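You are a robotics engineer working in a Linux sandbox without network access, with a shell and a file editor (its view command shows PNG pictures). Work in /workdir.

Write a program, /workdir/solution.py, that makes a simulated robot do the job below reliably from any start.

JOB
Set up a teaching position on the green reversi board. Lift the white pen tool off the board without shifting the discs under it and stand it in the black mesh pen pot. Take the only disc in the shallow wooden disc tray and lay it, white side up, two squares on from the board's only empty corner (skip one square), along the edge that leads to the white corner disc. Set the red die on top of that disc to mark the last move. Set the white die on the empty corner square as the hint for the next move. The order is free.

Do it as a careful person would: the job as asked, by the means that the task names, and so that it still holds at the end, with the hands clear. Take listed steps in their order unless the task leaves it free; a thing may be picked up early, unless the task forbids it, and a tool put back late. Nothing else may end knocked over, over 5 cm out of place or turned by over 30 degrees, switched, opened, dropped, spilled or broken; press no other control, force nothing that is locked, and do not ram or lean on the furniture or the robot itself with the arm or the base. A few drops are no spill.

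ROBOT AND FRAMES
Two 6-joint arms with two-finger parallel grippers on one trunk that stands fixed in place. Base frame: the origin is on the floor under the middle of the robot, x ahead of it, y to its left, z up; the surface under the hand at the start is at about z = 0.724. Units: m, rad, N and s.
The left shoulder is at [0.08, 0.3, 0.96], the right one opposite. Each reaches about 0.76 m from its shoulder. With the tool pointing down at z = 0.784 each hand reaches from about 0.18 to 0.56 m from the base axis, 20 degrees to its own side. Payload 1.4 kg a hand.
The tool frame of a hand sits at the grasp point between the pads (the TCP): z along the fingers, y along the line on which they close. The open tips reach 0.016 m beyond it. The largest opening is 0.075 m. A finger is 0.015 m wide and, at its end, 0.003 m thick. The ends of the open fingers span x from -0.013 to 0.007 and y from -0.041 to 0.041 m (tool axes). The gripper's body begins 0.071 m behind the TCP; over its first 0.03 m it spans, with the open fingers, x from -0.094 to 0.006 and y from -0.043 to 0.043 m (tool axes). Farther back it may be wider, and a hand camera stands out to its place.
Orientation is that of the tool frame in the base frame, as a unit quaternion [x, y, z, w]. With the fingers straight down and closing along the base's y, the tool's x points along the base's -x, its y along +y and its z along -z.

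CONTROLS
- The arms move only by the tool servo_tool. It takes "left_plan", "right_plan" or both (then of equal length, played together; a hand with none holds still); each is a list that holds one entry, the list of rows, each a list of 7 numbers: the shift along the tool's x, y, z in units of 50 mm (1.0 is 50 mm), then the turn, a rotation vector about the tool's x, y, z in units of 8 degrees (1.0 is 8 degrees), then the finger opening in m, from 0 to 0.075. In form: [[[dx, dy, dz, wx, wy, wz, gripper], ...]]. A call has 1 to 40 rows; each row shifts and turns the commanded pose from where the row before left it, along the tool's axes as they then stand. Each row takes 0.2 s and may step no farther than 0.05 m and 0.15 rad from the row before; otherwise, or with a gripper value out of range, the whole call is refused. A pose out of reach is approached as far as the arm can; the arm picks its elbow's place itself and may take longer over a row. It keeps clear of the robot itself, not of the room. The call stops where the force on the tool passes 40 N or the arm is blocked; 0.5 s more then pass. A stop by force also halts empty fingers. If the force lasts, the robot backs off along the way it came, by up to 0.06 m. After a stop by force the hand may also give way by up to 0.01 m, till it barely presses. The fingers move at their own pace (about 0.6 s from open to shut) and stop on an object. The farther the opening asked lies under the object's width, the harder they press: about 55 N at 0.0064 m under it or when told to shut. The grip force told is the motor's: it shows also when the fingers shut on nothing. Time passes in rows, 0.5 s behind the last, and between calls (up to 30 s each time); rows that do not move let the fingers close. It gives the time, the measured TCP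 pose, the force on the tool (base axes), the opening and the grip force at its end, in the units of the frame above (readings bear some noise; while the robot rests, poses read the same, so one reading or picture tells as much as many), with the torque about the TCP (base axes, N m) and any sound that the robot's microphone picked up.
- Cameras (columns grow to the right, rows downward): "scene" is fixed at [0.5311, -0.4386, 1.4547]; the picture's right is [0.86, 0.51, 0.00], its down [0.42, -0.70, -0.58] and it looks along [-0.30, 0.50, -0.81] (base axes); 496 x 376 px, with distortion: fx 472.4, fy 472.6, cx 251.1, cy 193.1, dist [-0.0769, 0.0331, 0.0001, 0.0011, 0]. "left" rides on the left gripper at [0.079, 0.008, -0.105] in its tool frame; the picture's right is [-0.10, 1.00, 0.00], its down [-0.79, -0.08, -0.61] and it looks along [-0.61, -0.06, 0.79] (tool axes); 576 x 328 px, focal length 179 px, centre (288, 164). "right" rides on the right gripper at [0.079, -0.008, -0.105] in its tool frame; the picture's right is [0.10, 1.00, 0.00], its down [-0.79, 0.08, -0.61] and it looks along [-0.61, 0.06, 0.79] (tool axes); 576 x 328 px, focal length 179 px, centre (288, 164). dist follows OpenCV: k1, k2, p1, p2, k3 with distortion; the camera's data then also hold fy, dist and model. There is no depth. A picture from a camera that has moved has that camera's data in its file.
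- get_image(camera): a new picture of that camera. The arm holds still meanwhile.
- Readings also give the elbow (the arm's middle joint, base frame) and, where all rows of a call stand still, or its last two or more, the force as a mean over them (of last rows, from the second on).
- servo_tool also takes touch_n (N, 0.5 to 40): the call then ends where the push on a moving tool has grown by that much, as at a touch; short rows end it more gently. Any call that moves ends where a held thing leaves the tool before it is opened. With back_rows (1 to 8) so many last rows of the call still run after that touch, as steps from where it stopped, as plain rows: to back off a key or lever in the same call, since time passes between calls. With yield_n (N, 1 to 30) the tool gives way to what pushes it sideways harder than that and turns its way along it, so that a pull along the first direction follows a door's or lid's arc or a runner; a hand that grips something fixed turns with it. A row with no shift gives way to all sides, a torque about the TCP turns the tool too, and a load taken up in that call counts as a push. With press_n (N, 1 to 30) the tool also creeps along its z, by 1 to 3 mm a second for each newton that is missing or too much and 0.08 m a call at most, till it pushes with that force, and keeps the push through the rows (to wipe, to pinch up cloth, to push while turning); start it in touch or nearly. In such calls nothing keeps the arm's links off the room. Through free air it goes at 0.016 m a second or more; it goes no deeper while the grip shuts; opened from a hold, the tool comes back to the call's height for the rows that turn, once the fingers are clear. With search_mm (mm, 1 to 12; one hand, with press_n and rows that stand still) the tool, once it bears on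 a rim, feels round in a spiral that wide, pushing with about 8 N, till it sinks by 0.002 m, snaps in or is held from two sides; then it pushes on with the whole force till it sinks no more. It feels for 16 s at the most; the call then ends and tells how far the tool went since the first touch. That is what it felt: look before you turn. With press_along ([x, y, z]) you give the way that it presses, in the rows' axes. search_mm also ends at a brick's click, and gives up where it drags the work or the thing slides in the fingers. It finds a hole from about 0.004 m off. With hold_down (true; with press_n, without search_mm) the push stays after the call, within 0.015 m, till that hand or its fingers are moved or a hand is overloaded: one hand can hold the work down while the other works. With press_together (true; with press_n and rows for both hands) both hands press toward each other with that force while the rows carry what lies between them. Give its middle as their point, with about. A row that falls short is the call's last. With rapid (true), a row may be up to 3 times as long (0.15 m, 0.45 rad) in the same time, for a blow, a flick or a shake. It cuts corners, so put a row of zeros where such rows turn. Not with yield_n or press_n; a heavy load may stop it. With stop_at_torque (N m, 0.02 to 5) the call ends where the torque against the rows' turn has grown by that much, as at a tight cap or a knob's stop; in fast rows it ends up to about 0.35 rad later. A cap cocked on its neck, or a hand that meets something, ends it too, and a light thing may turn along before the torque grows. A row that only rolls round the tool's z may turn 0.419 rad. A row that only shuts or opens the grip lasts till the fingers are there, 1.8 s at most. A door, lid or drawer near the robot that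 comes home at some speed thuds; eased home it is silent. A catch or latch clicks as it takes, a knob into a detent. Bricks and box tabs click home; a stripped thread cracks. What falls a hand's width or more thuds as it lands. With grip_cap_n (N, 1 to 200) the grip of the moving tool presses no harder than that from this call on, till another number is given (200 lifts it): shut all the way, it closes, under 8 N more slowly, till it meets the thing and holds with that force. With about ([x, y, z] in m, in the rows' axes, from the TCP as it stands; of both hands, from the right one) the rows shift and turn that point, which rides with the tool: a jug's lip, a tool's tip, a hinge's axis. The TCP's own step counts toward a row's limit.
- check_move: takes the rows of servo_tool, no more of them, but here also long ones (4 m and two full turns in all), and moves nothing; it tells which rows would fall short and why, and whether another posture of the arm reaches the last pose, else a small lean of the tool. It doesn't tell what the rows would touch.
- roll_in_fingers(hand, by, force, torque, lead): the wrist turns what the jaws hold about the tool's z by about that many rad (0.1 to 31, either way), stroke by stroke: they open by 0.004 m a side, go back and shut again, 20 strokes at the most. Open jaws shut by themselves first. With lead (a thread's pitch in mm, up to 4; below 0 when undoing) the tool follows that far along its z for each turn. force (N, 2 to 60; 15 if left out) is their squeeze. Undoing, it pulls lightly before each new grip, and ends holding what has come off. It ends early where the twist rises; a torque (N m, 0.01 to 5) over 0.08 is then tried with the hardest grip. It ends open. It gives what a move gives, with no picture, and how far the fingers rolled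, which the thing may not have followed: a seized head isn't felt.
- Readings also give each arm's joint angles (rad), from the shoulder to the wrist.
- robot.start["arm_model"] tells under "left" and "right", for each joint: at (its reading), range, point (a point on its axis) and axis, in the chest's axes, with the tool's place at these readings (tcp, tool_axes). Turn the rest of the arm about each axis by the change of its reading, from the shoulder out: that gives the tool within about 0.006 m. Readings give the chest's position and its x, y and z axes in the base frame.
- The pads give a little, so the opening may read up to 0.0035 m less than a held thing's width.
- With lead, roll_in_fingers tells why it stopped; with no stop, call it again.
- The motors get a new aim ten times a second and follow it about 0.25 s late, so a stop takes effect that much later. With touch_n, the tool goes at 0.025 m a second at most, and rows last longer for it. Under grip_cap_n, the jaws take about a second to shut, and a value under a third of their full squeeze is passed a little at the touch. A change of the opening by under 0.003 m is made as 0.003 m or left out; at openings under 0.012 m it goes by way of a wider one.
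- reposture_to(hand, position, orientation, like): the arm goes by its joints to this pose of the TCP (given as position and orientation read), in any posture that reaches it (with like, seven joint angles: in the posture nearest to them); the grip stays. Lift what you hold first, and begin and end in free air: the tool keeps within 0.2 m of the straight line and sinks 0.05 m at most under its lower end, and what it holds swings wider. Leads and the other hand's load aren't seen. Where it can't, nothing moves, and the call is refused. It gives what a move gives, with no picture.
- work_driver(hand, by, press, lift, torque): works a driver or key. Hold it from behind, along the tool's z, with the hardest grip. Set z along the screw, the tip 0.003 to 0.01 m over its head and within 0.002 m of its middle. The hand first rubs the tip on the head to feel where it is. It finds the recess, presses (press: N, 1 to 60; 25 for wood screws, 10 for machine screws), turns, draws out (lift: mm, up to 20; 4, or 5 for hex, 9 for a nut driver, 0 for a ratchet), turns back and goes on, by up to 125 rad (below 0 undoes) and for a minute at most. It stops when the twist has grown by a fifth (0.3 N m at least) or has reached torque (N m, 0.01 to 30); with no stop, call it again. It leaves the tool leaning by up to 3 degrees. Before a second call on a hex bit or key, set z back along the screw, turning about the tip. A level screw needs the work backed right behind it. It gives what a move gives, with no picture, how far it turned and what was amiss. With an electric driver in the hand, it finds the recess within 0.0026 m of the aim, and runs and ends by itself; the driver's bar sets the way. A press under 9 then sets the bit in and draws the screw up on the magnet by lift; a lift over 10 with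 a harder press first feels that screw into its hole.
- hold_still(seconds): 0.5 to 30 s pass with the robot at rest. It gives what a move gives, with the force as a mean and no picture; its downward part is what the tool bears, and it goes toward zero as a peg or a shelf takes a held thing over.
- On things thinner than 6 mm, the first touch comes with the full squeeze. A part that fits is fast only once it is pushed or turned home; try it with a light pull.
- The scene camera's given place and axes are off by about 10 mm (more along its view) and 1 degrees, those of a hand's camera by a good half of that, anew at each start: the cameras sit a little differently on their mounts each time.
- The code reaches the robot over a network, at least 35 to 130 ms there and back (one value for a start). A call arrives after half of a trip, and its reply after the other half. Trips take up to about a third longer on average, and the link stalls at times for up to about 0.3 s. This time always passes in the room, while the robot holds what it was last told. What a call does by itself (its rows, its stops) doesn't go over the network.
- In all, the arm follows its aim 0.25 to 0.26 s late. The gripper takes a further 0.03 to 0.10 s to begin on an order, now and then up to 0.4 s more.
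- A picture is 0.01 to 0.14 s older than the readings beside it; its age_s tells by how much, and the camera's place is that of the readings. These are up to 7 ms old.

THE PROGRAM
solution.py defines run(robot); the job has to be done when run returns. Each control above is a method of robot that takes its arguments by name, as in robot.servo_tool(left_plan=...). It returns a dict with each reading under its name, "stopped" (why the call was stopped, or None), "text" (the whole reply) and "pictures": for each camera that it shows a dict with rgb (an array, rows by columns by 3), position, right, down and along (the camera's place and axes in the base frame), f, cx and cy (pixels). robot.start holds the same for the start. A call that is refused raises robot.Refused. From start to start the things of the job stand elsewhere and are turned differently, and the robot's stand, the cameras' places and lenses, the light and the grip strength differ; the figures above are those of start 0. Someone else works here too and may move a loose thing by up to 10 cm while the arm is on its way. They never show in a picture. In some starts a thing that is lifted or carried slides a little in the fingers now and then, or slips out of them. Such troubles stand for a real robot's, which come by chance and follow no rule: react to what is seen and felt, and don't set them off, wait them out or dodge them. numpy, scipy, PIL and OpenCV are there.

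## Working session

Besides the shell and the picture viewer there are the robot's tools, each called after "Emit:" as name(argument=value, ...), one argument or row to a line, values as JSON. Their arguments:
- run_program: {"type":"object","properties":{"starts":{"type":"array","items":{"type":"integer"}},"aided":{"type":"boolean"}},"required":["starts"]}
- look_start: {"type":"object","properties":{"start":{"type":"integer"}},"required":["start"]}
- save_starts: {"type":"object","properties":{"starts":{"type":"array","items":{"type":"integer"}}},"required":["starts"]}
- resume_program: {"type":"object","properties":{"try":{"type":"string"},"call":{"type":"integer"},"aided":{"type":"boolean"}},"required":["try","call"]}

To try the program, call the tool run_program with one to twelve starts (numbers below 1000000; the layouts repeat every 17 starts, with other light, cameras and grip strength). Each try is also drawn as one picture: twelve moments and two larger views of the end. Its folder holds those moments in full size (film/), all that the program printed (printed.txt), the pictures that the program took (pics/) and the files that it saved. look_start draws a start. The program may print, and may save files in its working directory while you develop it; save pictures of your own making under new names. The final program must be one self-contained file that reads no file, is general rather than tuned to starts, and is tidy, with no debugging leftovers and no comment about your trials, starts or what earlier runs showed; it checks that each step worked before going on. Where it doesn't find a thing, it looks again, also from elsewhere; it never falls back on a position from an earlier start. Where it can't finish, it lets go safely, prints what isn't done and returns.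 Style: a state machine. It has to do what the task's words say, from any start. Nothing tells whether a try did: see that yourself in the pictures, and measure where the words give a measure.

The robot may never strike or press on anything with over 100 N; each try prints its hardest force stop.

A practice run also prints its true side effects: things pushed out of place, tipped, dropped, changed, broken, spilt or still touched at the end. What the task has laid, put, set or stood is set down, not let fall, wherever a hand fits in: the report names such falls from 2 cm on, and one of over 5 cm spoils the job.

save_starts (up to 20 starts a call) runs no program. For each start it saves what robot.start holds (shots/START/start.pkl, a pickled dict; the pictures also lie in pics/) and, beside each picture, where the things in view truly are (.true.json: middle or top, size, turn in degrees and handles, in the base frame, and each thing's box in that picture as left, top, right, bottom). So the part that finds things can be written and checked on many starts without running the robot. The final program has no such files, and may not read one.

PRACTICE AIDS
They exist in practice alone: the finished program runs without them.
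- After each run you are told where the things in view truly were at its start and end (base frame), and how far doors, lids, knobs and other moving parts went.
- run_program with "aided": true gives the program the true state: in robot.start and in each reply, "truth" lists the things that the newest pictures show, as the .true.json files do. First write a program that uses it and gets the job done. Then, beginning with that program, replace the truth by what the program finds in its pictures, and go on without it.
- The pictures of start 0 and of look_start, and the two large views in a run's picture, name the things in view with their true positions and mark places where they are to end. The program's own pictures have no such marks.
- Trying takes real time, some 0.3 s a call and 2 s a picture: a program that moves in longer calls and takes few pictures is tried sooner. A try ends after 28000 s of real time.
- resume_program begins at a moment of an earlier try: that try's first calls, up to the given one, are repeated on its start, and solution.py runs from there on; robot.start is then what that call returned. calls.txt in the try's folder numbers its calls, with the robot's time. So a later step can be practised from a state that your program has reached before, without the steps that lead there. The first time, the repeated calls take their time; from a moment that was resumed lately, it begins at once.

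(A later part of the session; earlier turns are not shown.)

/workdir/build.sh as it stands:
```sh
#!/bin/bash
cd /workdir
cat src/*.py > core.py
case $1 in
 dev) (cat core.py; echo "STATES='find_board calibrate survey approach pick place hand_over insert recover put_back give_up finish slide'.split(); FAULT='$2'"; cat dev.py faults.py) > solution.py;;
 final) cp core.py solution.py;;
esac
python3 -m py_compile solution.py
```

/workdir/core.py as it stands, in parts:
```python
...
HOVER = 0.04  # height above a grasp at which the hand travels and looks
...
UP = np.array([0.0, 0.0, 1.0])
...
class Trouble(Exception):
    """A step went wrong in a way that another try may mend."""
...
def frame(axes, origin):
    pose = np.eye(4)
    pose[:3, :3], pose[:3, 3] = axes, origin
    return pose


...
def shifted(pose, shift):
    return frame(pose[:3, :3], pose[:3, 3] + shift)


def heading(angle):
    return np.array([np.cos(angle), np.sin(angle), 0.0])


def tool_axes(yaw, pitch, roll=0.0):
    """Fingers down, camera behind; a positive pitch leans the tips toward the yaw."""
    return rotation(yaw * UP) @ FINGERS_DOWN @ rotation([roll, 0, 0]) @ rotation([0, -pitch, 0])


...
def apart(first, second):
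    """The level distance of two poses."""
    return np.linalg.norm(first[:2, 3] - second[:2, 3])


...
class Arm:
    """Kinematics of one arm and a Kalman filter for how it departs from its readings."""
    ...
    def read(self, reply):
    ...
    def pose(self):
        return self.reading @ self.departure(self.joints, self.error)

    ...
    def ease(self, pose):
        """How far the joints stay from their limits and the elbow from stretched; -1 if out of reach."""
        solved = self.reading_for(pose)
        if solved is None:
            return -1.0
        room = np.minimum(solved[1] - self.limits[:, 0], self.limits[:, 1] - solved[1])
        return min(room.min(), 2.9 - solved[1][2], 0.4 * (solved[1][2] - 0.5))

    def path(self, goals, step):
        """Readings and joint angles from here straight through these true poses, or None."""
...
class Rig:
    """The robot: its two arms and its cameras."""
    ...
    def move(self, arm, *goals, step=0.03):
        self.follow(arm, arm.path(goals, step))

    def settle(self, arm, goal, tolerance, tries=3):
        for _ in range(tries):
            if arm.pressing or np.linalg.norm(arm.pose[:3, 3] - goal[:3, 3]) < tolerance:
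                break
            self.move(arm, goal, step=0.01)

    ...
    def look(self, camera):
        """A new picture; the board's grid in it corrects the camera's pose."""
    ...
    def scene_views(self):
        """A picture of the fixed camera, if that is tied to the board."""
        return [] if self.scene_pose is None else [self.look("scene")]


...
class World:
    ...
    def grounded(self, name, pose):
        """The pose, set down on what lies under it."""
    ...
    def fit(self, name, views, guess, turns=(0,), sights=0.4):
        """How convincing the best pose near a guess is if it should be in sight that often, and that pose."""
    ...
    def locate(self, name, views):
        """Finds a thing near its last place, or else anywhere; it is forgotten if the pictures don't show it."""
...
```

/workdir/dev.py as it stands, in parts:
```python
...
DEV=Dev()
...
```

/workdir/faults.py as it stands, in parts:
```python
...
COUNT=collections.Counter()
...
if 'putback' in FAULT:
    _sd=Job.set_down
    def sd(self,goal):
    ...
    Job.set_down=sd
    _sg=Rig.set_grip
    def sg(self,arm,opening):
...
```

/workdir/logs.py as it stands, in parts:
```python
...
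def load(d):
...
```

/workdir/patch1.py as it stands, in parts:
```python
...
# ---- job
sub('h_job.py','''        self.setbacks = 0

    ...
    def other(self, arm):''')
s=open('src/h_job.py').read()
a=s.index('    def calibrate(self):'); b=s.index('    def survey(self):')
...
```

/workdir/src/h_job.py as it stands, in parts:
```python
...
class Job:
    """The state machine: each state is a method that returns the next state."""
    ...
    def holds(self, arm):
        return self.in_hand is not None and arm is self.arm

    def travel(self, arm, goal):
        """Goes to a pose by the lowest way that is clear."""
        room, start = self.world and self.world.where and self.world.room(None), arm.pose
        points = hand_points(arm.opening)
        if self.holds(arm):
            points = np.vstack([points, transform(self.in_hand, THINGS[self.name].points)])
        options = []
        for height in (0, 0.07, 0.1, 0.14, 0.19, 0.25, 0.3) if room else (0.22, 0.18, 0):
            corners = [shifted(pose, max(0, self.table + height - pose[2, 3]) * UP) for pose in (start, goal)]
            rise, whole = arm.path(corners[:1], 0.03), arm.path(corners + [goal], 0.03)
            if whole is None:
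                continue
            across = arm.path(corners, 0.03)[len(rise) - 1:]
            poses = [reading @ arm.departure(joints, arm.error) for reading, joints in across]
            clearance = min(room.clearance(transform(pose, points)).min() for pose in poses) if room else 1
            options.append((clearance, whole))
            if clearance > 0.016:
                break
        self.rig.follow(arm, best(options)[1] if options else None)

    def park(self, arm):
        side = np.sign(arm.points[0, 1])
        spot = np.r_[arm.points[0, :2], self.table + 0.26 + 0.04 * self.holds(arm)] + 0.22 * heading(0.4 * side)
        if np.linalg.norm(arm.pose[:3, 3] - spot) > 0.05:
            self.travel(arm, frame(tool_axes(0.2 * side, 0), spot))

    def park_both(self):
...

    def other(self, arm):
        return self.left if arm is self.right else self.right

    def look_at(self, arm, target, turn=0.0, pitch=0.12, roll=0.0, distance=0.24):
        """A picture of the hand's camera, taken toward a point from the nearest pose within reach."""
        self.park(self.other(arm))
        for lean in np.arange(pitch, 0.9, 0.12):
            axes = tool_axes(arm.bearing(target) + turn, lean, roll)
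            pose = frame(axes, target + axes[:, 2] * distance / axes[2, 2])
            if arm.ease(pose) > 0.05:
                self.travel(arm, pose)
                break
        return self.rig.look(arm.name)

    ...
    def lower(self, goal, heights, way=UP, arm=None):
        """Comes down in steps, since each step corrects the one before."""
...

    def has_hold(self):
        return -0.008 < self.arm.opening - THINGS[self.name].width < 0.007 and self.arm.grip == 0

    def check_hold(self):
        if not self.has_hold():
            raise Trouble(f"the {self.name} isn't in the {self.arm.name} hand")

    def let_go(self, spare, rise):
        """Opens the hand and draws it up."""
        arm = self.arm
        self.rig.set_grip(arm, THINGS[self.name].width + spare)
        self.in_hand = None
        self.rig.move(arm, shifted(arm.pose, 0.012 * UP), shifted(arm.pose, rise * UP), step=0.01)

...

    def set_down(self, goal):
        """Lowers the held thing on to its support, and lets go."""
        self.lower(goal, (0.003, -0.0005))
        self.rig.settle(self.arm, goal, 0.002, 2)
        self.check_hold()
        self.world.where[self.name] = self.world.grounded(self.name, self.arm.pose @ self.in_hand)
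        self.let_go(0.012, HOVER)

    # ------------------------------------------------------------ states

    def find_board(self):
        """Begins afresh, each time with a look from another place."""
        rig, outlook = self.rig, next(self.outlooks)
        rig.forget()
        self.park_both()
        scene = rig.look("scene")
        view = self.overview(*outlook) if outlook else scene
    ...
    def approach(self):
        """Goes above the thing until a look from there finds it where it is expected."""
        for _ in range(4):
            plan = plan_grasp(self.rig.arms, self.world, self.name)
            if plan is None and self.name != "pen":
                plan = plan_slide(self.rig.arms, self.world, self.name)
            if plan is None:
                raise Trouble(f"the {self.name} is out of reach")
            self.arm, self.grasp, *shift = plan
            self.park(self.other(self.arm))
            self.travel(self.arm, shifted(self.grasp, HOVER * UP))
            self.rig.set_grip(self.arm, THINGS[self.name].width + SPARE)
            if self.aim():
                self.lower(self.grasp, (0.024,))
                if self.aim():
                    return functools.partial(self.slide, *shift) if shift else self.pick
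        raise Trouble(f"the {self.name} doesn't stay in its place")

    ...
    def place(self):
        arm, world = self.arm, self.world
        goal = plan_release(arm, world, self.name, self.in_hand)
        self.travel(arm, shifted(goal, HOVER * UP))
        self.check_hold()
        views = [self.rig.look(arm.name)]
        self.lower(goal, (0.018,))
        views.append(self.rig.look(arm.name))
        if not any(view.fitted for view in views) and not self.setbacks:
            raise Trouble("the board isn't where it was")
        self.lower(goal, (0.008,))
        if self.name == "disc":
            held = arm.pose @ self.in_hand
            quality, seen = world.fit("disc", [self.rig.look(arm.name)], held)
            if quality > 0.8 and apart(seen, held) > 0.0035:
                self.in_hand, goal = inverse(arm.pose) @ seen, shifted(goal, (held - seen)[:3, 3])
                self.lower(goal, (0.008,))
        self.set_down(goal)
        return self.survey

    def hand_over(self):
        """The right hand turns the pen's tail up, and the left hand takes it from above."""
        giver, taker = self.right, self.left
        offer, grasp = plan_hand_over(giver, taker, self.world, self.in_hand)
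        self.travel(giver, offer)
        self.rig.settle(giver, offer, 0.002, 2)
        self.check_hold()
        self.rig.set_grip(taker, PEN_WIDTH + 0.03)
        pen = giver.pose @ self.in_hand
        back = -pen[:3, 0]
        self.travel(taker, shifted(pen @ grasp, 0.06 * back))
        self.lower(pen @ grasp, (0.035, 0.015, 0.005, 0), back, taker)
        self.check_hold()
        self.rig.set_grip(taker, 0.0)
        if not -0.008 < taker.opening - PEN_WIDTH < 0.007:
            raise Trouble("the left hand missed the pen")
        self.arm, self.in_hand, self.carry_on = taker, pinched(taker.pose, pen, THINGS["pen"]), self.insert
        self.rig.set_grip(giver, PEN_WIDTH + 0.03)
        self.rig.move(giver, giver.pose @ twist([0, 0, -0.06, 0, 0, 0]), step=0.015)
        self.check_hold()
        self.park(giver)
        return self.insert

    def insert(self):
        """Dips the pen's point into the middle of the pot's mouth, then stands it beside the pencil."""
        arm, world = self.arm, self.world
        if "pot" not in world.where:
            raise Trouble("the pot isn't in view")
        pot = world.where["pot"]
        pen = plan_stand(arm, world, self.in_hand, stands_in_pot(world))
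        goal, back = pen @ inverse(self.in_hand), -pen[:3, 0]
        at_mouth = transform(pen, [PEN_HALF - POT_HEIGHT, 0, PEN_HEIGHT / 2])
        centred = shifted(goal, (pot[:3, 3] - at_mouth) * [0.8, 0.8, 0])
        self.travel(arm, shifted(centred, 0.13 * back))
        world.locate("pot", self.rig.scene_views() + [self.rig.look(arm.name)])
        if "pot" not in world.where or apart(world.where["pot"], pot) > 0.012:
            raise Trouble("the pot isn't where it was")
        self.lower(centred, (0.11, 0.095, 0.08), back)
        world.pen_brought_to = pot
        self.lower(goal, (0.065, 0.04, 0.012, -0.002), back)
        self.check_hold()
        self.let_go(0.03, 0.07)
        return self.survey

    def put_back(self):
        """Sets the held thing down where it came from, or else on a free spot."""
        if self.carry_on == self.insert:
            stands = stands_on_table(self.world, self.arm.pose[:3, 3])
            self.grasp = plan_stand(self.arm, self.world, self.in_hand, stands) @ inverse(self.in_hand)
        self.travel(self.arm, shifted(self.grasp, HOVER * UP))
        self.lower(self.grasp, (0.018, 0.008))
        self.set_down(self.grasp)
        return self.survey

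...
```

View /workdir/runs/018_start131/film.png

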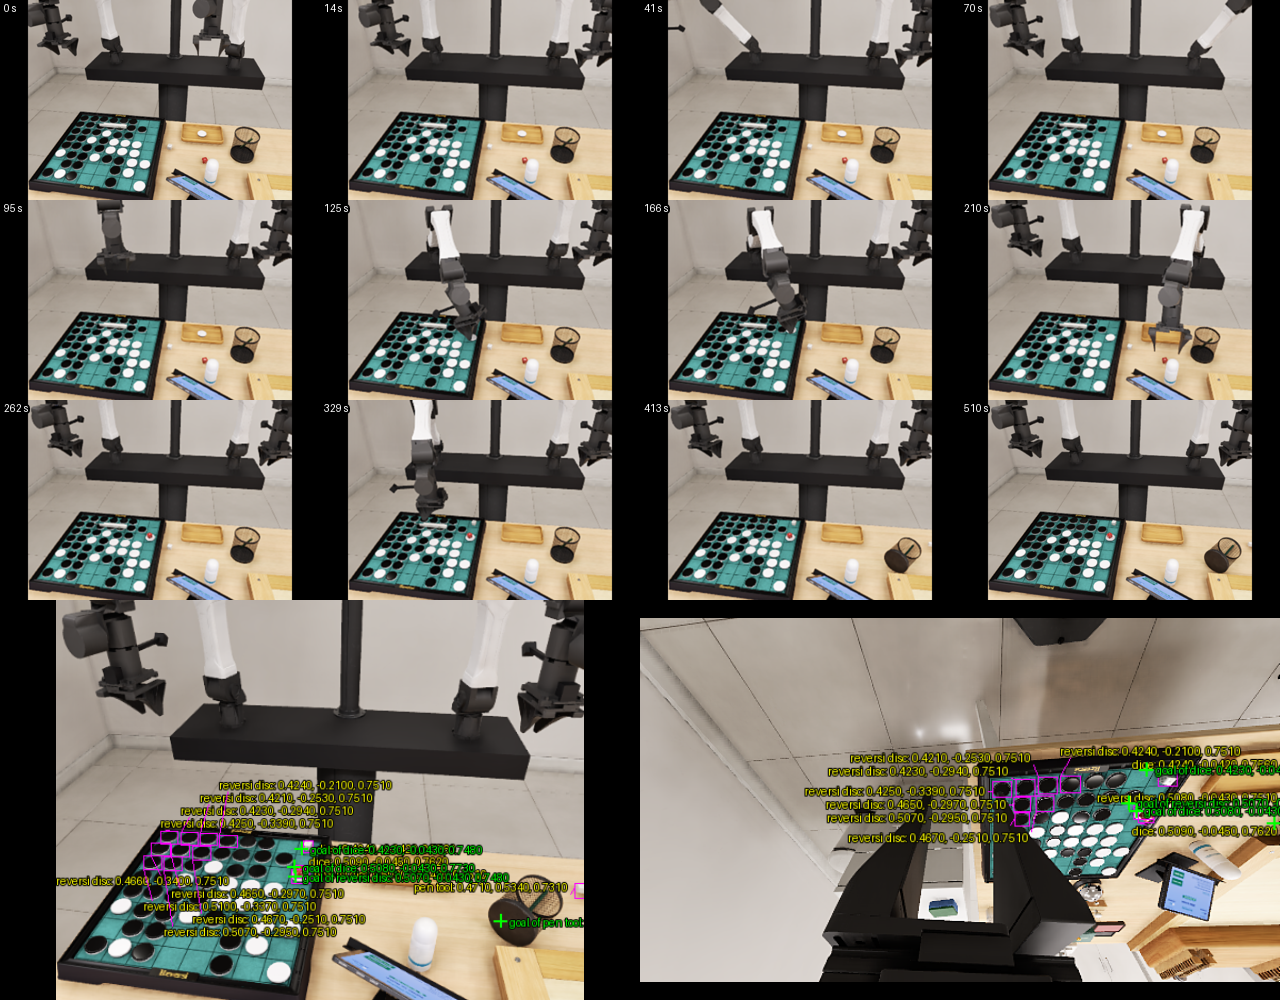

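```bash
cd /workdir; awk '/== approach white die/{p=1} p' runs/018_start132/trace.txt | grep -v 'look left fit\|look right fit False' | cut -c1-200 | awk '/== survey/{s=1} /recognise/{s=0} !s' | head -120; cat runs/018_start132/printed.txt
```

```text
== approach white die cpu 15 call 107
   [108] t231 right 17 rows to [ 264.3 -386.   985.1] err [ 0.8 -2.  -0.4] F [-1.1  1.8 -1.7] open 46.3
   [109] t237 left 25 rows to [515.  157.  787.6] err [-1.6 -0.1  1.8] F [-5.9  3.6  0.3] open 28.3
   [111] fit white die q 0.00 moved [31.1 -3.6 -9.8]
Trouble: the white die isn't where it was.
== recover white die cpu 16 call 111
   [112] t241 left 5 rows to [516.3 155.7 833.4] err [ 2.  -1.2 -4.1] F [ 0.7  0.6 -1.5] open 32.5
   [122] recognise 4 tray e[-0.9  2.1  0. ] pot e[-3.   2.2  0. ] bottle [655.2 124.5 725.6] red die e[ 1.5 -1.6  0.3] pen e[-2.2 -0.5  0.3] disc e[ 1.  -0.6  0. ] white die e[1.4 0.2 0. ] end 0.00 of
== approach white die cpu 19 call 122
   [123] t273 right 18 rows to [ 261.1 -384.2  985. ] err [-2.3 -0.3 -0.5] F [-2.4  1.8 -2. ] open 46.3
   [124] t277 left 17 rows to [516.6 103.7 787.2] err [ 0.3 -1.3  1.4] F [-5.1  3.2  0.7] open 32.5
   [126] fit white die q 0.97 moved [-1.4  0.  -7.6]
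   [127] t280 left 2 rows to [514.8 101.1 770.5] err [ 1.2 -0.5  0.9] F [-0.1 -1.2  1.1] open 32.5
   [128] fit white die q 0.95 moved [ 0.8 -0.1  2.1]
== pick white die cpu 21 call 128
   [129] t282 left 2 rows to [511.  102.7 753.3] err [-3.2  1.2 -3. ] F [-5.3  1.4  1.3] open 32.5
   [130] t283 left 1 rows to [516.7 102.3 751.9] err [ 2.2 -0.5  2.7] F [-2.9  1.5  2. ] open 32.5
   [131] t284 left 1 rows to [515.6 102.8 745.6] err [0.7 0.2 0.1] F [-1.3 -0.3  2.2] open 32.5
   [133] t288 left 6 rows to [513.6 104.1 780.8] err [-1.3  0.3 -3.9] F [ 0.  -0.1 -2.5] open 15.3
== place white die cpu 21 call 133
   [134] t292 left 10 rows to [418.8 -85.8 812.6] err [ 0.9 -1.8  2.8] F [-5.  4.  0.] open 15.3
   [136] t293 left 3 rows to [416.  -84.7 787.7] err [-0.1  0.7  0.6] F [0.5 0.1 1.4] open 15.3
   [138] t295 left 2 rows to [415.2 -85.1 776.4] err [-0.8  0.3 -0.7] F [0.2 0.1 1.9] open 15.3
   [139] t296 left 1 rows to [416.  -86.3 772.6] err [ 0.3 -0.5  0.4] F [-0.9  0.9  1.5] open 15.3
   [140] t297 left 1 rows to [415.8 -86.3 769.9] err [-0.  -0.9  1.4] F [-3.5  3.4  1.6] open 15.3
   [142] t301 left 5 rows to [414.4 -84.  803.8] err [-2.1  1.9 -6.2] F [ 0.7  0.6 -2. ] open 28.3
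   [152] recognise 4 tray e[-1.5  2.   0. ] pot e[-3.1  1.8  0. ] bottle [654.9 124.5 725.6] red die e[ 1.7 -1.4  0.3] pen e[-2.2 -0.3  0.3] disc e[ 1. -1.  0.] white die e[ 0.7 -1.1  0. ] end 0.00 of
== approach pen cpu 23 call 152
   [153] t331 right 19 rows to [ 462.  -266.6  817.7] err [-0.8  0.7  2. ] F [-4.1 -0.3  0.2] open 46.3
   [155] look right fit True true in tool [-4.1 -2.5 56.1] tilt 0
   [155] fit pen q 0.94 moved [-0.5 -1.2  0.1]
   [156] t334 right 2 rows to [ 461.5 -269.7  801. ] err [-0.6 -0.5  1.3] F [0.4 1.  1.4] open 27.8
   [157] look right fit True true in tool [-8.8 -2.8 40.4] tilt 0
   [157] fit pen q 0.94 moved [-0.2  0.   0.2]
== pick pen cpu 24 call 157
   [158] t336 right 2 rows to [ 460.1 -270.5  786.7] err [-1.9 -1.9  0.3] F [-1.5  0.1  1.1] open 27.8
   [159] t337 right 1 rows to [ 461.1 -270.1  778.2] err [-1.  -0.6 -1.3] F [-4.6 -0.6  0.6] open 27.8
   [160] t338 right 1 rows to [ 462.3 -269.7  775.4] err [0.5 0.6 0.1] F [-4.6 -1.   1.8] open 27.8
   [162] t342 right 6 rows to [ 460.  -269.8  814. ] err [-1.7 -1.1 -0.9] F [ 1.4 -1.4 -2.9] open 12.0
== hand_over pen cpu 24 call 162
   [163] t349 right 23 rows to [340.4 -31.1 853. ] err [-0.6 -0.6 -2.4] F [-0.4 -0.6  1.9] open 12.0
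   [164] t350 right 1 rows to [340.  -29.8 855.1] err [-0.1  0.1 -1. ] F [0.7 0.1 1.3] open 12.0
   [166] t356 left 16 rows to [337.   32.3 970.7] err [ 0.1  0.3 -2.8] F [-1.9  3.2  0.1] open 42.4
   [167] t357 left 3 rows to [335.6  21.2 953.6] err [-0.  -0.2  3.6] F [-0.2  0.8  2.1] open 42.4
   [168] t359 left 3 rows to [334.9  13.2 931. ] err [-0.2 -0.8 -0.1] F [-0.2  0.6  1.4] open 42.4
   [169] t360 left 1 rows to [335.2  11.1 922.3] err [-0.2  0.3  0.5] F [1.5 0.5 1.8] open 42.4
   [170] t361 left 1 rows to [335.5  10.1 916.2] err [-0.2  0.9 -0.9] F [0.5 0.6 0.3] open 42.4
   [173] t367 right 6 rows to [339.5 -84.1 874.4] err [0.7 1.3 3.1] F [-0.6  1.6 -2.9] open 41.9
   [174] t373 right 24 rows to [ 263.9 -385.2  983.8] err [ 1.2  0.2 -1.8] F [-2.5  2.4 -1.6] open 41.9
== insert pen cpu 25 call 174
   [175] t377 left 12 rows to [488.6 247.7 978. ] err [-1.9 -1.  -1.4] F [-5.1  0.4 -1.1] open 10.7
   [176] fit pot q 0.82 moved [ 6.  -1.8  0. ]
   [176] fit pot q 0.89 moved [ 0.4 -0.3  0. ]
   [177] t379 left 2 rows to [494.3 252.4 960.5] err [0.3 0.8 0.5] F [-1.7  0.6  1.5] open 10.7
   [178] t380 left 2 rows to [497.4 252.6 946.6] err [1.  0.8 1.5] F [ 0.3 -0.6  1.2] open 10.7
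   [179] t382 left 2 rows to [498.5 252.5 929.8] err [-0.5 -0.1 -0.5] F [-0.4  1.7  2. ] open 10.7
   [180] t384 left 3 rows to [494.6 263.9 915.7] err [ 0.1 -0.8  0.8] F [ 1.7 -1.3 -0.2] open 10.7
   [181] t385 left 3 rows to [498.4 265.7 890.8] err [-0.3  0.1 -0.5] F [ 0.5 -1.   1.6] open 10.7
   [182] t387 left 3 rows to [503.  265.9 864.4] err [-0.1 -0.4  1.3] F [-0.7  0.   1.3] open 10.7
   [184] t389 left 2 rows to [512.3 264.7 858.6] err [ 7.2 -0.6  9.3] F [-0.3 -0.8  4.2] open 10.7
Trouble: something is in the left hand's way.
== recover pen cpu 26 call 184
   [185] t394 left 16 rows to [ 266.1  385.5 1026.9] err [3.2 0.3 1.6] F [2.7 0.5 0.9] open 10.7
   [186] t398 right 18 rows to [298.1  32.5 966. ] err [-3.2 -0.2  0.4] F [-3.7 -4.9 -3. ] open 41.9
   [187] look right fit True true in tool [19.4  0.9 63. ] tilt 90 held [18.   0.  53.6]
   [188] t402 right 10 rows to [ 364.2 -168.4  966.4] err [0.4 0.3 1. ] F [2.7 1.6 1.2] open 41.9
   [189] look right fit True true in tool [19.3  0.9 63. ] tilt 90 held [18.   0.  53.6]
   [190] t404 right 8 rows to [ 450.4 -301.6  964.1] err [-0.5 -1.8 -1.8] F [-5.   0.6 -1.4] open 41.9
   [191] look right fit True true in tool [19.2  0.9 63. ] tilt 90 held [18.   0.  53.6]
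== insert pen cpu 26 call 191
   [192] t409 left 12 rows to [491.6 252.4 975.4] err [-5.8  0.4 -4.6] F [-4.6  1.  -1.6] open 10.7
   [193] fit pot q 0.89 moved [0. 0. 0.]
   [193] fit pot q 0.89 moved [0. 0. 0.]
   [194] t410 left 2 rows to [503.  248.2 962.9] err [ 2.4 -1.2  2.9] F [0.3 0.5 1. ] open 10.7
   [195] t412 left 2 rows to [502.8 248.5 944. ] err [ 0.  -0.2 -1. ] F [ 1.  -0.5  1.4] open 10.7
   [196] t413 left 2 rows to [505.3 248.6 929.7] err [ 0.2  0.4 -0.5] F [-0.2  0.2  2.4] open 10.7
   [197] t415 left 3 rows to [501.1 263.5 914.8] err [ 0.1  0.5 -0.1] F [ 3.4 -0.7 -0.4] open 10.7
   [198] t416 left 3 rows to [505.5 264.5 892.6] err [0.4 0.9 1.3] F [-0.3 -0.3  2.1] open 10.7
   [199] t418 left 3 rows to [510.1 263.7 863.3] err [ 0.5 -0.7  0.1] F [ 1.2 -0.4  1.3] open 10.7
   [201] t421 left 2 rows to [519.3 264.1 861.8] err [ 7.6 -0.3 12.5] F [-0.8  0.2  5.2] open 10.7
Trouble: something is in the left hand's way.
== recover pen cpu 27 call 201
   [202] t424 right 11 rows to [ 262.9 -383.6  988.2] err [0.2 1.8 2.7] F [ 3.7 -0.4  1. ] open 41.9
   [203] t429 left 16 rows to [ 262.8  384.2 1027.1] err [-0.2 -0.5  1.8] F [ 2.6 -0.9  0.3] open 10.7
   [204] t433 right 17 rows to [299.9  32.4 964.5] err [-1.  -0.2 -1.6] F [-3.2 -5.4 -2.7] open 41.9
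   [205] look right fit True true in tool [18.9  1.2 66.3] tilt 90 held [18.   0.  53.6]
   [206] t436 right 10 rows to [ 363.7 -170.8  966.3] err [-0.2 -2.1  0.8] F [2.4 1.7 0.8] open 41.9
   [207] look right fit True true in tool [18.9  1.2 66.3] tilt 90 held [18.   0.  53.6]
   [208] t439 right 8 rows to [ 449.2 -299.   965. ] err [-1.7  0.8 -0.9] F [-5.6  0.3 -2.2] open 41.9
   [209] look right fit True true in tool [18.9  1.1 66.3] tilt 90 held [18.   0.  53.6]
== insert pen cpu 28 call 209
   [210] t443 left 12 rows to [495.7 253.2 975.3] err [-1.7  1.2 -4.7] F [-4.9  2.5 -1.9] open 10.7
   [211] fit pot q 0.87 moved [0.6 0.  0. ]
   [211] fit pot q 0.87 moved [0. 0. 0.]
   [212] t445 left 2 rows to [502.5 249.3 961.9] err [ 1.9 -0.1  1.8] F [0.8 0.2 1.7] open 10.7
   [213] t446 left 2 rows to [502.1 249.  945.7] err [-0.7 -0.3  0.6] F [0.1 0.4 2.4] open 10.7
   [214] t448 left 2 rows to [505.3 248.2 929.7] err [ 0.1 -0.9 -0.5] F [-0.4  0.3  0.7] open 10.7
   [215] t449 left 3 rows to [500.  261.8 915. ] err [-0.8  0.3  0.1] F [ 4.1 -1.3  0.9] open 10.7
   [216] t451 left 3 rows to [505.3 263.1 890.8] err [ 0.2 -0.2 -0.5] F [ 0.5 -0.3  1.1] open 10.7
   [217] t453 left 3 rows to [511.4 263.3 867.1] err [ 1.9 -0.   3.9] F [-0.6 -0.6  2. ] open 10.7
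   [219] t455 left 2 rows to [521.7 262.1 864.5] err [10.3 -1.1 15.4] F [-3.6 -0.4  5.5] open 10.7
Trouble: something is in the left hand's way.
== recover pen cpu 28 call 219
== put_back pen cpu 28 call 219
   [220] t465 left 30 rows to [361.4 458.  856.6] err [-2.4 -0.2 -5. ] F [0.3 0.  1.3] open 10.7
   [221] t466 left 2 rows to [362.7 458.5 841.1] err [-0.6 -0.8  1. ] F [0.6 1.  1.8] open 10.7
   [222] t468 left 2 rows to [367.6 461.4 832.8] err [4.1 3.1 3. ] F [-0.1 -0.3  3.1] open 10.7
   [224] t470 left 1 rows to [369.5 460.9 831. ] err [6.1 2.4 6.2] F [-1.5 -0.8  4.8] open 10.7
   [226] t473 left 2 rows to [369.6 460.5 829.3] err [6.2 2.2 8.1] F [-2.6  0.6  3.1] open 10.7
Trouble: something is in the left hand's way.
== recover pen cpu 31 call 226
== put_back pen cpu 31 call 226
   [228] t483 left 29 rows to [438.  468.2 815.5] err [-7.3 -4.2 -7.7] F [-0.5  0.9  1.5] open 10.4
   [229] t485 left 2 rows to [446.9 471.6 808.2] err [0.6 2.  6.5] F [-2.3  1.   3.1] open 10.4
   [231] t487 left 2 rows to [450.6 473.  801.5] err [4.5 2.5 9.7] F [-2.4 -0.7  5.1] open 10.7
Trouble: something is in the left hand's way.
== recover pen cpu 33 call 231
== put_back pen cpu 33 call 231
   [233] t498 left 28 rows to [337.  665.1 810.4] err [ -3.3  -4.  -11.4] F [-0.9 -2.1  1.9] open 10.4
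   [234] t499 left 2 rows to [339.8 667.8 799.5] err [-0.4 -0.7 -0.2] F [ 0.  -1.6  1.4] open 10.4
Trouble: the board isn't in view.
Trouble: the white die isn't where it was.
Trouble: something is in the left hand's way.
Trouble: something is in the left hand's way.
Trouble: something is in the left hand's way.
Trouble: something is in the left hand's way.
Trouble: something is in the left hand's way.
Not done: pen.
```

View /workdir/runs/018_start132/film.png

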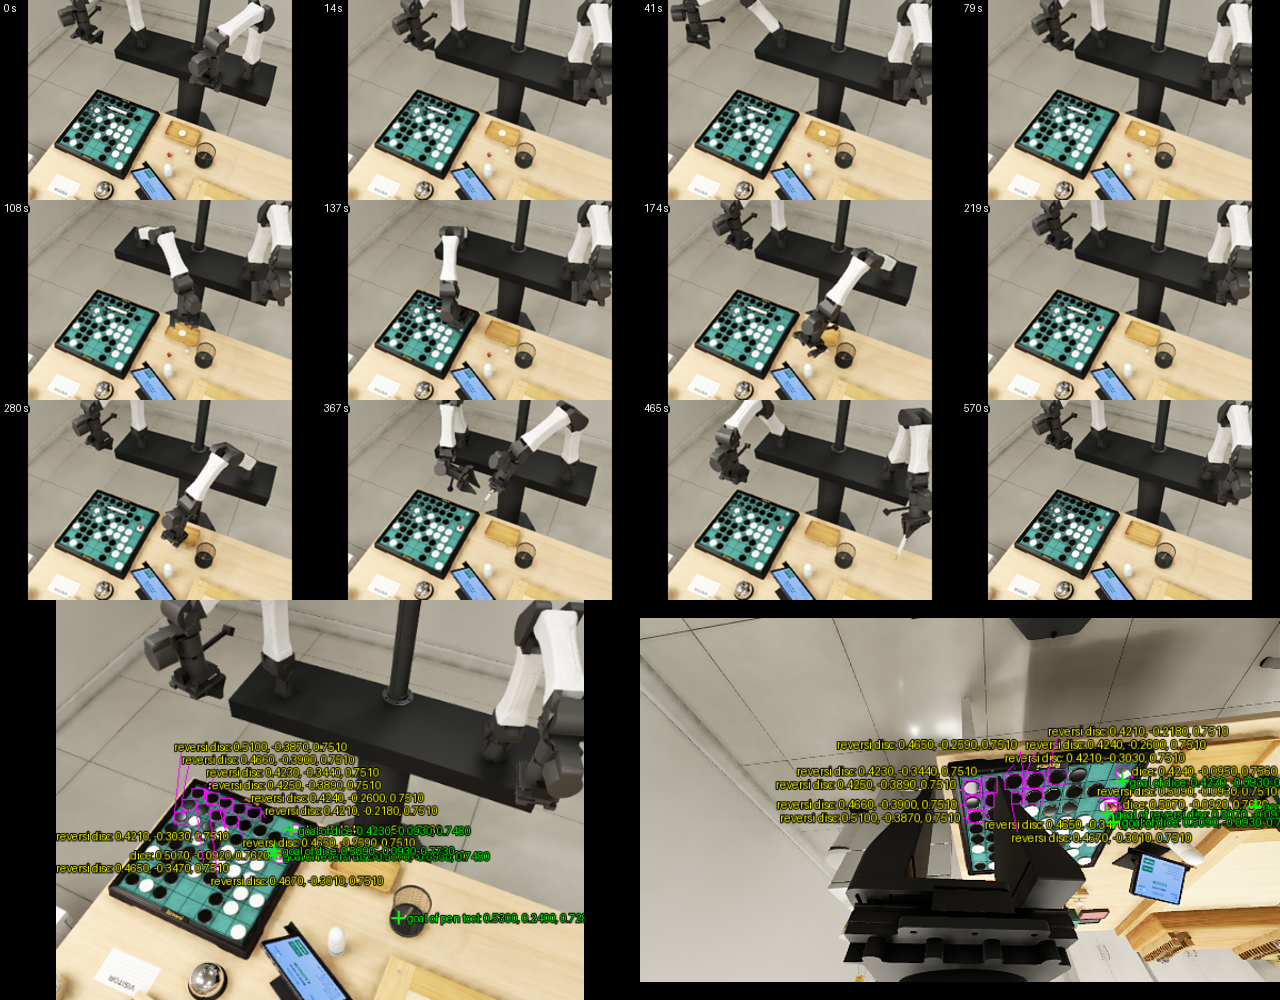

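```bash
cd /workdir; cat > an55.py <<'E'
from logs import *
for d in ['runs/018_start131','runs/018_start132']+sorted(glob.glob('runs/016_start*')):
    L=pickle.load(open(d+'/log.pkl','rb')); t=L['board']['table']; out=[]
    for h in ('left','right'):
        a=Arm.__new__(Arm); a.__dict__.update(L['arms'][h]); side=np.sign(a.points[0,1])
        for up in (0,0.04):
            spot=np.r_[a.points[0,:2],t+0.26+up]+0.22*heading(0.4*side)
            out.append(' '.join('%.2f'%a.ease(frame(tool_axes(0.2*side,p),spot)) for p in (0,0.15,0.3)))
    print(d[5:],'%.3f'%t,' | '.join(out))
E
python3 an55.py
```

```text
018_start131 0.708 0.14 0.28 0.42 | -1.00 0.12 0.26 | 0.22 0.34 0.48 | -1.00 0.19 0.32
018_start132 0.726 0.19 0.32 0.44 | -1.00 0.16 0.29 | 0.20 0.33 0.45 | -1.00 0.17 0.29
016_start110 0.712 0.17 0.31 0.44 | -1.00 0.15 0.29 | 0.13 0.28 0.42 | -1.00 0.12 0.26
016_start118 0.707 0.21 0.31 0.42 | -1.00 0.16 0.27 | 0.22 0.31 0.41 | -1.00 0.16 0.26
016_start124 0.729 0.23 0.32 0.41 | 0.07 0.17 0.27 | 0.22 0.33 0.43 | 0.07 0.17 0.28
016_start125 0.704 0.15 0.28 0.42 | -1.00 0.13 0.26 | 0.16 0.29 0.42 | -1.00 0.13 0.26
016_start126 0.720 0.18 0.30 0.43 | -1.00 0.15 0.28 | 0.20 0.32 0.45 | -1.00 0.17 0.29
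016_start127 0.728 0.18 0.30 0.42 | -1.00 0.14 0.27 | 0.14 0.27 0.39 | -1.00 0.11 0.24
016_start128 0.704 0.20 0.33 0.46 | -1.00 0.17 0.31 | 0.26 0.38 0.50 | 0.10 0.22 0.35
016_start129 0.728 0.22 0.34 0.45 | 0.06 0.18 0.30 | 0.22 0.33 0.45 | 0.06 0.18 0.30
```

```bash
cd /workdir; cat > patch2.py <<'E'
def sub(f,a,b):
    s=open('src/'+f).read(); assert s.count(a)==1,(f,a,s.count(a)); open('src/'+f,'w').write(s.replace(a,b))
sub('h_job.py','''            corners = [shifted(pose, max(0, self.table + height - pose[2, 3]) * UP) for pose in (start, goal)]
            rise, whole = arm.path(corners[:1], 0.03), arm.path(corners + [goal], 0.03)
            if whole is None:
                continue
            across = arm.path(corners, 0.03)[len(rise) - 1:]
''','''            lifts = np.maximum(self.table + height - np.array([start[2, 3], goal[2, 3]]), 0)
            rise, above = [shifted(start, lifts[0] * UP)] if lifts[0] else [], [shifted(goal, lifts[1] * UP)]
            whole = arm.path(rise + above + [goal], 0.03)
            if whole is None:
                continue
            across = arm.path(rise + above, 0.03)[len(arm.path(rise, 0.03)) - 1:]
''')
sub('h_job.py','''        side = np.sign(arm.points[0, 1])
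        spot = np.r_[arm.points[0, :2], self.table + 0.26 + 0.04 * self.holds(arm)] + 0.22 * heading(0.4 * side)
        if np.linalg.norm(arm.pose[:3, 3] - spot) > 0.05:
            self.travel(arm, frame(tool_axes(0.2 * side, 0), spot))
''','''        side, (height, pitch) = np.sign(arm.points[0, 1]), (0.3, 0.35) if self.holds(arm) else (0.26, 0.05)
        spot = np.r_[arm.points[0, :2], self.table + height] + 0.22 * heading(0.4 * side)
        if np.linalg.norm(arm.pose[:3, 3] - spot) > 0.05:
            self.travel(arm, frame(tool_axes(0.2 * side, pitch), spot))
''')
sub('h_job.py','''    def has_hold(self):''','''    def touch_down(self, goal, heights, way=UP):
        """Comes down until the held thing stands, which is early if it has slid in the fingers."""
        for height in heights:
            stop = shifted(goal, height * way)
            self.rig.move(self.arm, stop, step=0.01)
            if self.arm.pose[2, 3] > stop[2, 3] + 0.005:
                break

    def has_hold(self):''')
s=open('src/h_job.py').read()
a=s.index('    def set_down(self, goal):'); b=s.index('    # ------------------------------------------------------------ states')
open('src/h_job.py','w').write(s[:a]+s[b:])
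sub('h_job.py','''        self.set_down(goal)
''','''        self.lower(goal, (0.003, -0.0005))
        self.rig.settle(arm, goal, 0.002, 2)
        self.check_hold()
        world.where[self.name] = world.grounded(self.name, arm.pose @ self.in_hand)
        self.let_go(0.012, HOVER)
''')
sub('h_job.py','''        self.lower(self.grasp, (0.018, 0.008))
        self.set_down(self.grasp)
''','''        self.touch_down(self.grasp, (0.024, 0.016, 0.008, 0.003, 0))
        self.let_go(0.012, HOVER)
''')
sub('h_job.py','''        world.locate("pot", self.rig.scene_views() + [self.rig.look(arm.name)])
        if "pot" not in world.where or apart(world.where["pot"], pot) > 0.012:
''','''        quality, seen = world.fit("pot", self.rig.scene_views() + [self.rig.look(arm.name)], pot)
        if quality < 0.45 or apart(seen, pot) > 0.012:
''')
sub('h_job.py','''        self.lower(goal, (0.065, 0.04, 0.012, -0.002), back)
''','''        self.lower(goal, (0.065, 0.045, 0.025), back)
        self.touch_down(goal, (0.015, 0.006, -0.002), back)
''')
s=open('faults.py').read()
a=s.index("    _sd=Job.set_down"); b=s.index("    _sg=Rig.set_grip")
s=s[:a]+'''    _lw0=Job.lower
    def lw0(self,goal,heights,*a):
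        if DEV.state=='place' and heights[0]==0.003 and self.name!='white die' and COUNT['sd',self.name]<3:
            COUNT['sd',self.name]+=1; raise Trouble('injected before set_down')
        return _lw0(self,goal,heights,*a)
    Job.lower=lw0
'''+s[b:]
open('faults.py','w').write(s)
E
python3 patch2.py && ./build.sh dev "putback insert" && awk 'length>120{print FILENAME": "FNR}' src/*.py
```

```text
(no output)
```

Emit:
run_program(
  starts=[131,133],
  aided=true,
)

```text
start 131: the program ran to its end; ended at 180 s after 99 calls; force stops 0; side effects: spare is still touched; picture: runs/019_start131/film.png
truly, at the start (base frame, m): pen tool middle [0.469, -0.211, 0.76], turned -90.0 degrees; pen pot top [0.53, 0.29, 0.728], turned -90.0 degrees; reversi disc middle [0.44, 0.15, 0.733], turned -90.0 degrees; board square a six top [0.507, -0.043, 0.748], turned -90.0 degrees; dice middle [0.578, 0.157, 0.732], turned -69.0 degrees; dice middle [0.527, 0.032, 0.732], turned -105.0 degrees; board square a eight top [0.423, -0.043, 0.748], turned -90.0 degrees; reversi disc middle [0.425, -0.339, 0.751], turned 88.0 degrees; reversi disc middle [0.423, -0.294, 0.751], turned 51.0 degrees; reversi disc middle [0.466, -0.34, 0.751], turned -77.0 degrees; disc tray middle [0.44, 0.15, 0.733], turned -90.0 degrees; reversi disc middle [0.421, -0.253, 0.751], turned -23.0 degrees; reversi disc middle [0.465, -0.297, 0.751], turned 14.0 degrees; reversi disc middle [0.51, -0.337, 0.751], turned -114.0 degrees; reversi disc middle [0.467, -0.251, 0.751], turned -134.0 degrees; pencil middle [0.547, 0.29, 0.801], turned -90.0 degrees
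truly, at the end (base frame, m): pen tool middle [0.469, -0.211, 0.76], turned -90.0 degrees; pen pot top [0.53, 0.29, 0.728], turned -90.0 degrees; reversi disc middle [0.463, 0.08, 0.779], turned -71.0 degrees; board square a six top [0.507, -0.043, 0.748], turned -90.0 degrees; dice middle [0.578, 0.157, 0.732], turned -69.0 degrees; dice middle [0.527, 0.032, 0.732], turned -105.0 degrees; board square a eight top [0.423, -0.043, 0.748], turned -90.0 degrees; disc tray middle [0.44, 0.15, 0.733], turned -90.0 degrees; reversi disc middle [0.465, -0.083, 0.751], turned 179.0 degrees; reversi disc middle [0.552, -0.085, 0.751], turned -80.0 degrees; reversi disc middle [0.463, -0.127, 0.751], turned -70.0 degrees; reversi disc middle [0.422, -0.129, 0.751], turned 78.0 degrees; reversi disc middle [0.507, -0.126, 0.751], turned 142.0 degrees; reversi disc middle [0.595, -0.083, 0.751], turned 169.0 degrees; reversi disc middle [0.637, -0.039, 0.751], turned -16.0 degrees; hand gel cap middle [0.658, 0.17, 0.805], turned -70.0 degrees
Trouble: injected before set_down.
Trouble: injected before set_down.
Trouble: injected before set_down.
Trouble: the right arm stopped (out of reach).
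Trouble: the right arm stopped (out of reach).
Trouble: the right arm stopped (out of reach).
Trouble: the right arm stopped (out of reach).
Trouble: the right arm stopped (out of reach).
Trouble: the right arm stopped (out of reach).
Trouble: the right arm stopped (out of reach).
Trouble: the right arm stopped (out of reach).
Trouble: the right arm stopped (out of reach).
Trouble: the right arm stopped (out of reach).
Trouble: the right arm stopped (out of reach).
Trouble: the right arm stopped (out of reach).
Trouble: the right arm stopped (out of reach).
Trouble: the right arm stopped (out of reach).
Not done: disc, red die, white die, pen.

start 133: the program ran to its end; ended at 176 s after 100 calls; force stops 0; side effects: spare is still touched; picture: runs/019_start133/film.png
truly, at the start (base frame, m): pen tool middle [0.419, -0.211, 0.76], turned -90.0 degrees; pen pot top [0.48, 0.29, 0.728], turned -90.0 degrees; reversi disc middle [0.39, 0.15, 0.733], turned -90.0 degrees; board square a six top [0.457, -0.043, 0.748], turned -90.0 degrees; dice middle [0.5, 0.21, 0.732], turned 30.0 degrees; dice middle [0.552, 0.176, 0.732], turned -7.0 degrees; board square a eight top [0.373, -0.043, 0.748], turned -90.0 degrees; disc tray middle [0.39, 0.15, 0.733], turned -90.0 degrees; pencil middle [0.497, 0.29, 0.801], turned -90.0 degrees; pen pot middle [0.48, 0.29, 0.773], turned -90.0 degrees; reversi disc middle [0.375, -0.339, 0.751], turned 88.0 degrees; reversi disc middle [0.416, -0.34, 0.751], turned -77.0 degrees; reversi disc middle [0.373, -0.294, 0.751], turned 51.0 degrees; reversi disc middle [0.415, -0.297, 0.751], turned 14.0 degrees; reversi disc middle [0.371, -0.253, 0.751], turned -23.0 degrees; reversi disc middle [0.46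, -0.337, 0.751], turned -114.0 degrees
truly, at the end (base frame, m): pen tool middle [0.419, -0.211, 0.76], turned -90.0 degrees; pen pot top [0.48, 0.29, 0.728], turned -90.0 degrees; reversi disc middle [0.422, 0.053, 0.779], turned -63.0 degrees; board square a six top [0.457, -0.043, 0.748], turned -90.0 degrees; dice middle [0.5, 0.21, 0.732], turned 30.0 degrees; dice middle [0.552, 0.176, 0.732], turned -7.0 degrees; board square a eight top [0.373, -0.043, 0.748], turned -90.0 degrees; disc tray middle [0.39, 0.15, 0.733], turned -90.0 degrees; reversi disc middle [0.415, -0.083, 0.751], turned 179.0 degrees; reversi disc middle [0.502, -0.085, 0.751], turned -80.0 degrees; reversi disc middle [0.413, -0.127, 0.751], turned -70.0 degrees; reversi disc middle [0.457, -0.126, 0.751], turned 142.0 degrees; reversi disc middle [0.545, -0.083, 0.751], turned 169.0 degrees; reversi disc middle [0.372, -0.129, 0.751], turned 78.0 degrees; reversi disc middle [0.587, -0.039, 0.751], turned -16.0 degrees; reversi disc middle [0.5, -0.127, 0.751], turned -6.0 degrees
Trouble: injected before set_down.
Trouble: injected before set_down.
Trouble: injected before set_down.
Trouble: the right arm stopped (out of reach).
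Trouble: the right arm stopped (out of reach).
Trouble: the right arm stopped (out of reach).
Trouble: the right arm stopped (out of reach).
Trouble: the right arm stopped (out of reach).
Trouble: the right arm stopped (out of reach).
Trouble: the right arm stopped (out of reach).
Trouble: the right arm stopped (out of reach).
Trouble: the right arm stopped (out of reach).
Trouble: the right arm stopped (out of reach).
Trouble: the right arm stopped (out of reach).
Trouble: the right arm stopped (out of reach).
Trouble: the right arm stopped (out of reach).
Trouble: the right arm stopped (out of reach).
Not done: disc, red die, white die, pen.
```

```bash
cd /workdir; awk '/== put_back/{p=1} p' runs/019_start131/trace.txt | cut -c1-420 | head -24; grep -c 'out of reach' runs/01[1-8]*/trace.txt | grep -v ':0'; grep -h 'text' runs/01[1-8]*/trace.txt | sed 's/.*text//; s/[0-9.]\+/N/g' | sort | uniq -c | sort -rn | head
```

```text
== put_back disc cpu 14 call 85
   [86] text ['right hand out of reach, approached as far as the arm can: row 11 (row 11: the arm would meet the other arm; short by 0.006 m and 0.035 rad)']
Trouble: the right arm stopped (out of reach).
== recover disc cpu 14 call 86
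== put_back disc cpu 14 call 86
   [87] text ['right hand out of reach, approached as far as the arm can: row 1 (row 1: the arm would meet the other arm; short by 0.014 m and 0.052 rad)']
Trouble: the right arm stopped (out of reach).
== recover disc cpu 14 call 87
== put_back disc cpu 14 call 87
   [88] text ['right hand out of reach, approached as far as the arm can: row 1 (row 1: the arm would meet the other arm; short by 0.013 m and 0.052 rad)']
Trouble: the right arm stopped (out of reach).
== recover disc cpu 14 call 88
== put_back disc cpu 14 call 88
   [89] text ['right hand out of reach, approached as far as the arm can: row 1 (row 1: the arm would meet the other arm; short by 0.013 m and 0.052 rad)']
Trouble: the right arm stopped (out of reach).
== recover disc cpu 14 call 89
== put_back disc cpu 14 call 89
   [90] text ['right hand out of reach, approached as far as the arm can: row 1 (row 1: the arm would meet the other arm; short by 0.014 m and 0.052 rad)']
Trouble: the right arm stopped (out of reach).
== recover disc cpu 14 call 90
== put_back disc cpu 14 call 90
   [91] text ['right hand out of reach, approached as far as the arm can: row 1 (row 1: the arm would meet the other arm; short by 0.013 m and 0.052 rad)']
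Trouble: the right arm stopped (out of reach).
== recover disc cpu 14 call 91
runs/011_start110/trace.txt:3
runs/015_start118/trace.txt:1
runs/018_start131/trace.txt:4
      4  ['stopped in row N (right hand): the held thing left the tool; the commanded pose is now the measured one']
```

```bash
cd /workdir; cat > patch3.py <<'E'
def sub(f,a,b):
    s=open('src/'+f).read(); assert s.count(a)==1,(f,a,s.count(a)); open('src/'+f,'w').write(s.replace(a,b))
sub('h_job.py','''    def other(self, arm):
        return self.left if arm is self.right else self.right
''','''    def reach(self, arm, goal):
        """Goes to a pose with the other arm out of the way."""
        self.park(self.left if arm is self.right else self.right)
        self.travel(arm, goal)
''')
sub('h_job.py','''        self.park(self.other(arm))
        for lean''','''        for lean''')
sub('h_job.py','''                self.travel(arm, pose)
                break''','''                self.reach(arm, pose)
                break''')
sub('h_job.py','''            self.park(self.other(self.arm))
            self.travel(self.arm, shifted(self.grasp, HOVER * UP))
''','''            self.reach(self.arm, shifted(self.grasp, HOVER * UP))
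''')
sub('h_job.py','self.travel(arm, shifted(goal, HOVER * UP))','self.reach(arm, shifted(goal, HOVER * UP))')
sub('h_job.py','self.travel(giver, offer)','self.reach(giver, offer)')
sub('h_job.py','''        self.check_hold()
        self.park(giver)
''','''        self.check_hold()
''')
sub('h_job.py','self.travel(arm, shifted(centred, 0.13 * back))','self.reach(arm, shifted(centred, 0.13 * back))')
sub('h_job.py','self.travel(self.arm, shifted(self.grasp, HOVER * UP))','self.reach(self.arm, shifted(self.grasp, HOVER * UP))')
E
python3 patch3.py && ./build.sh dev "putback insert" && grep -n 'other(' src/h_job.py
```

```text
(no output)
```

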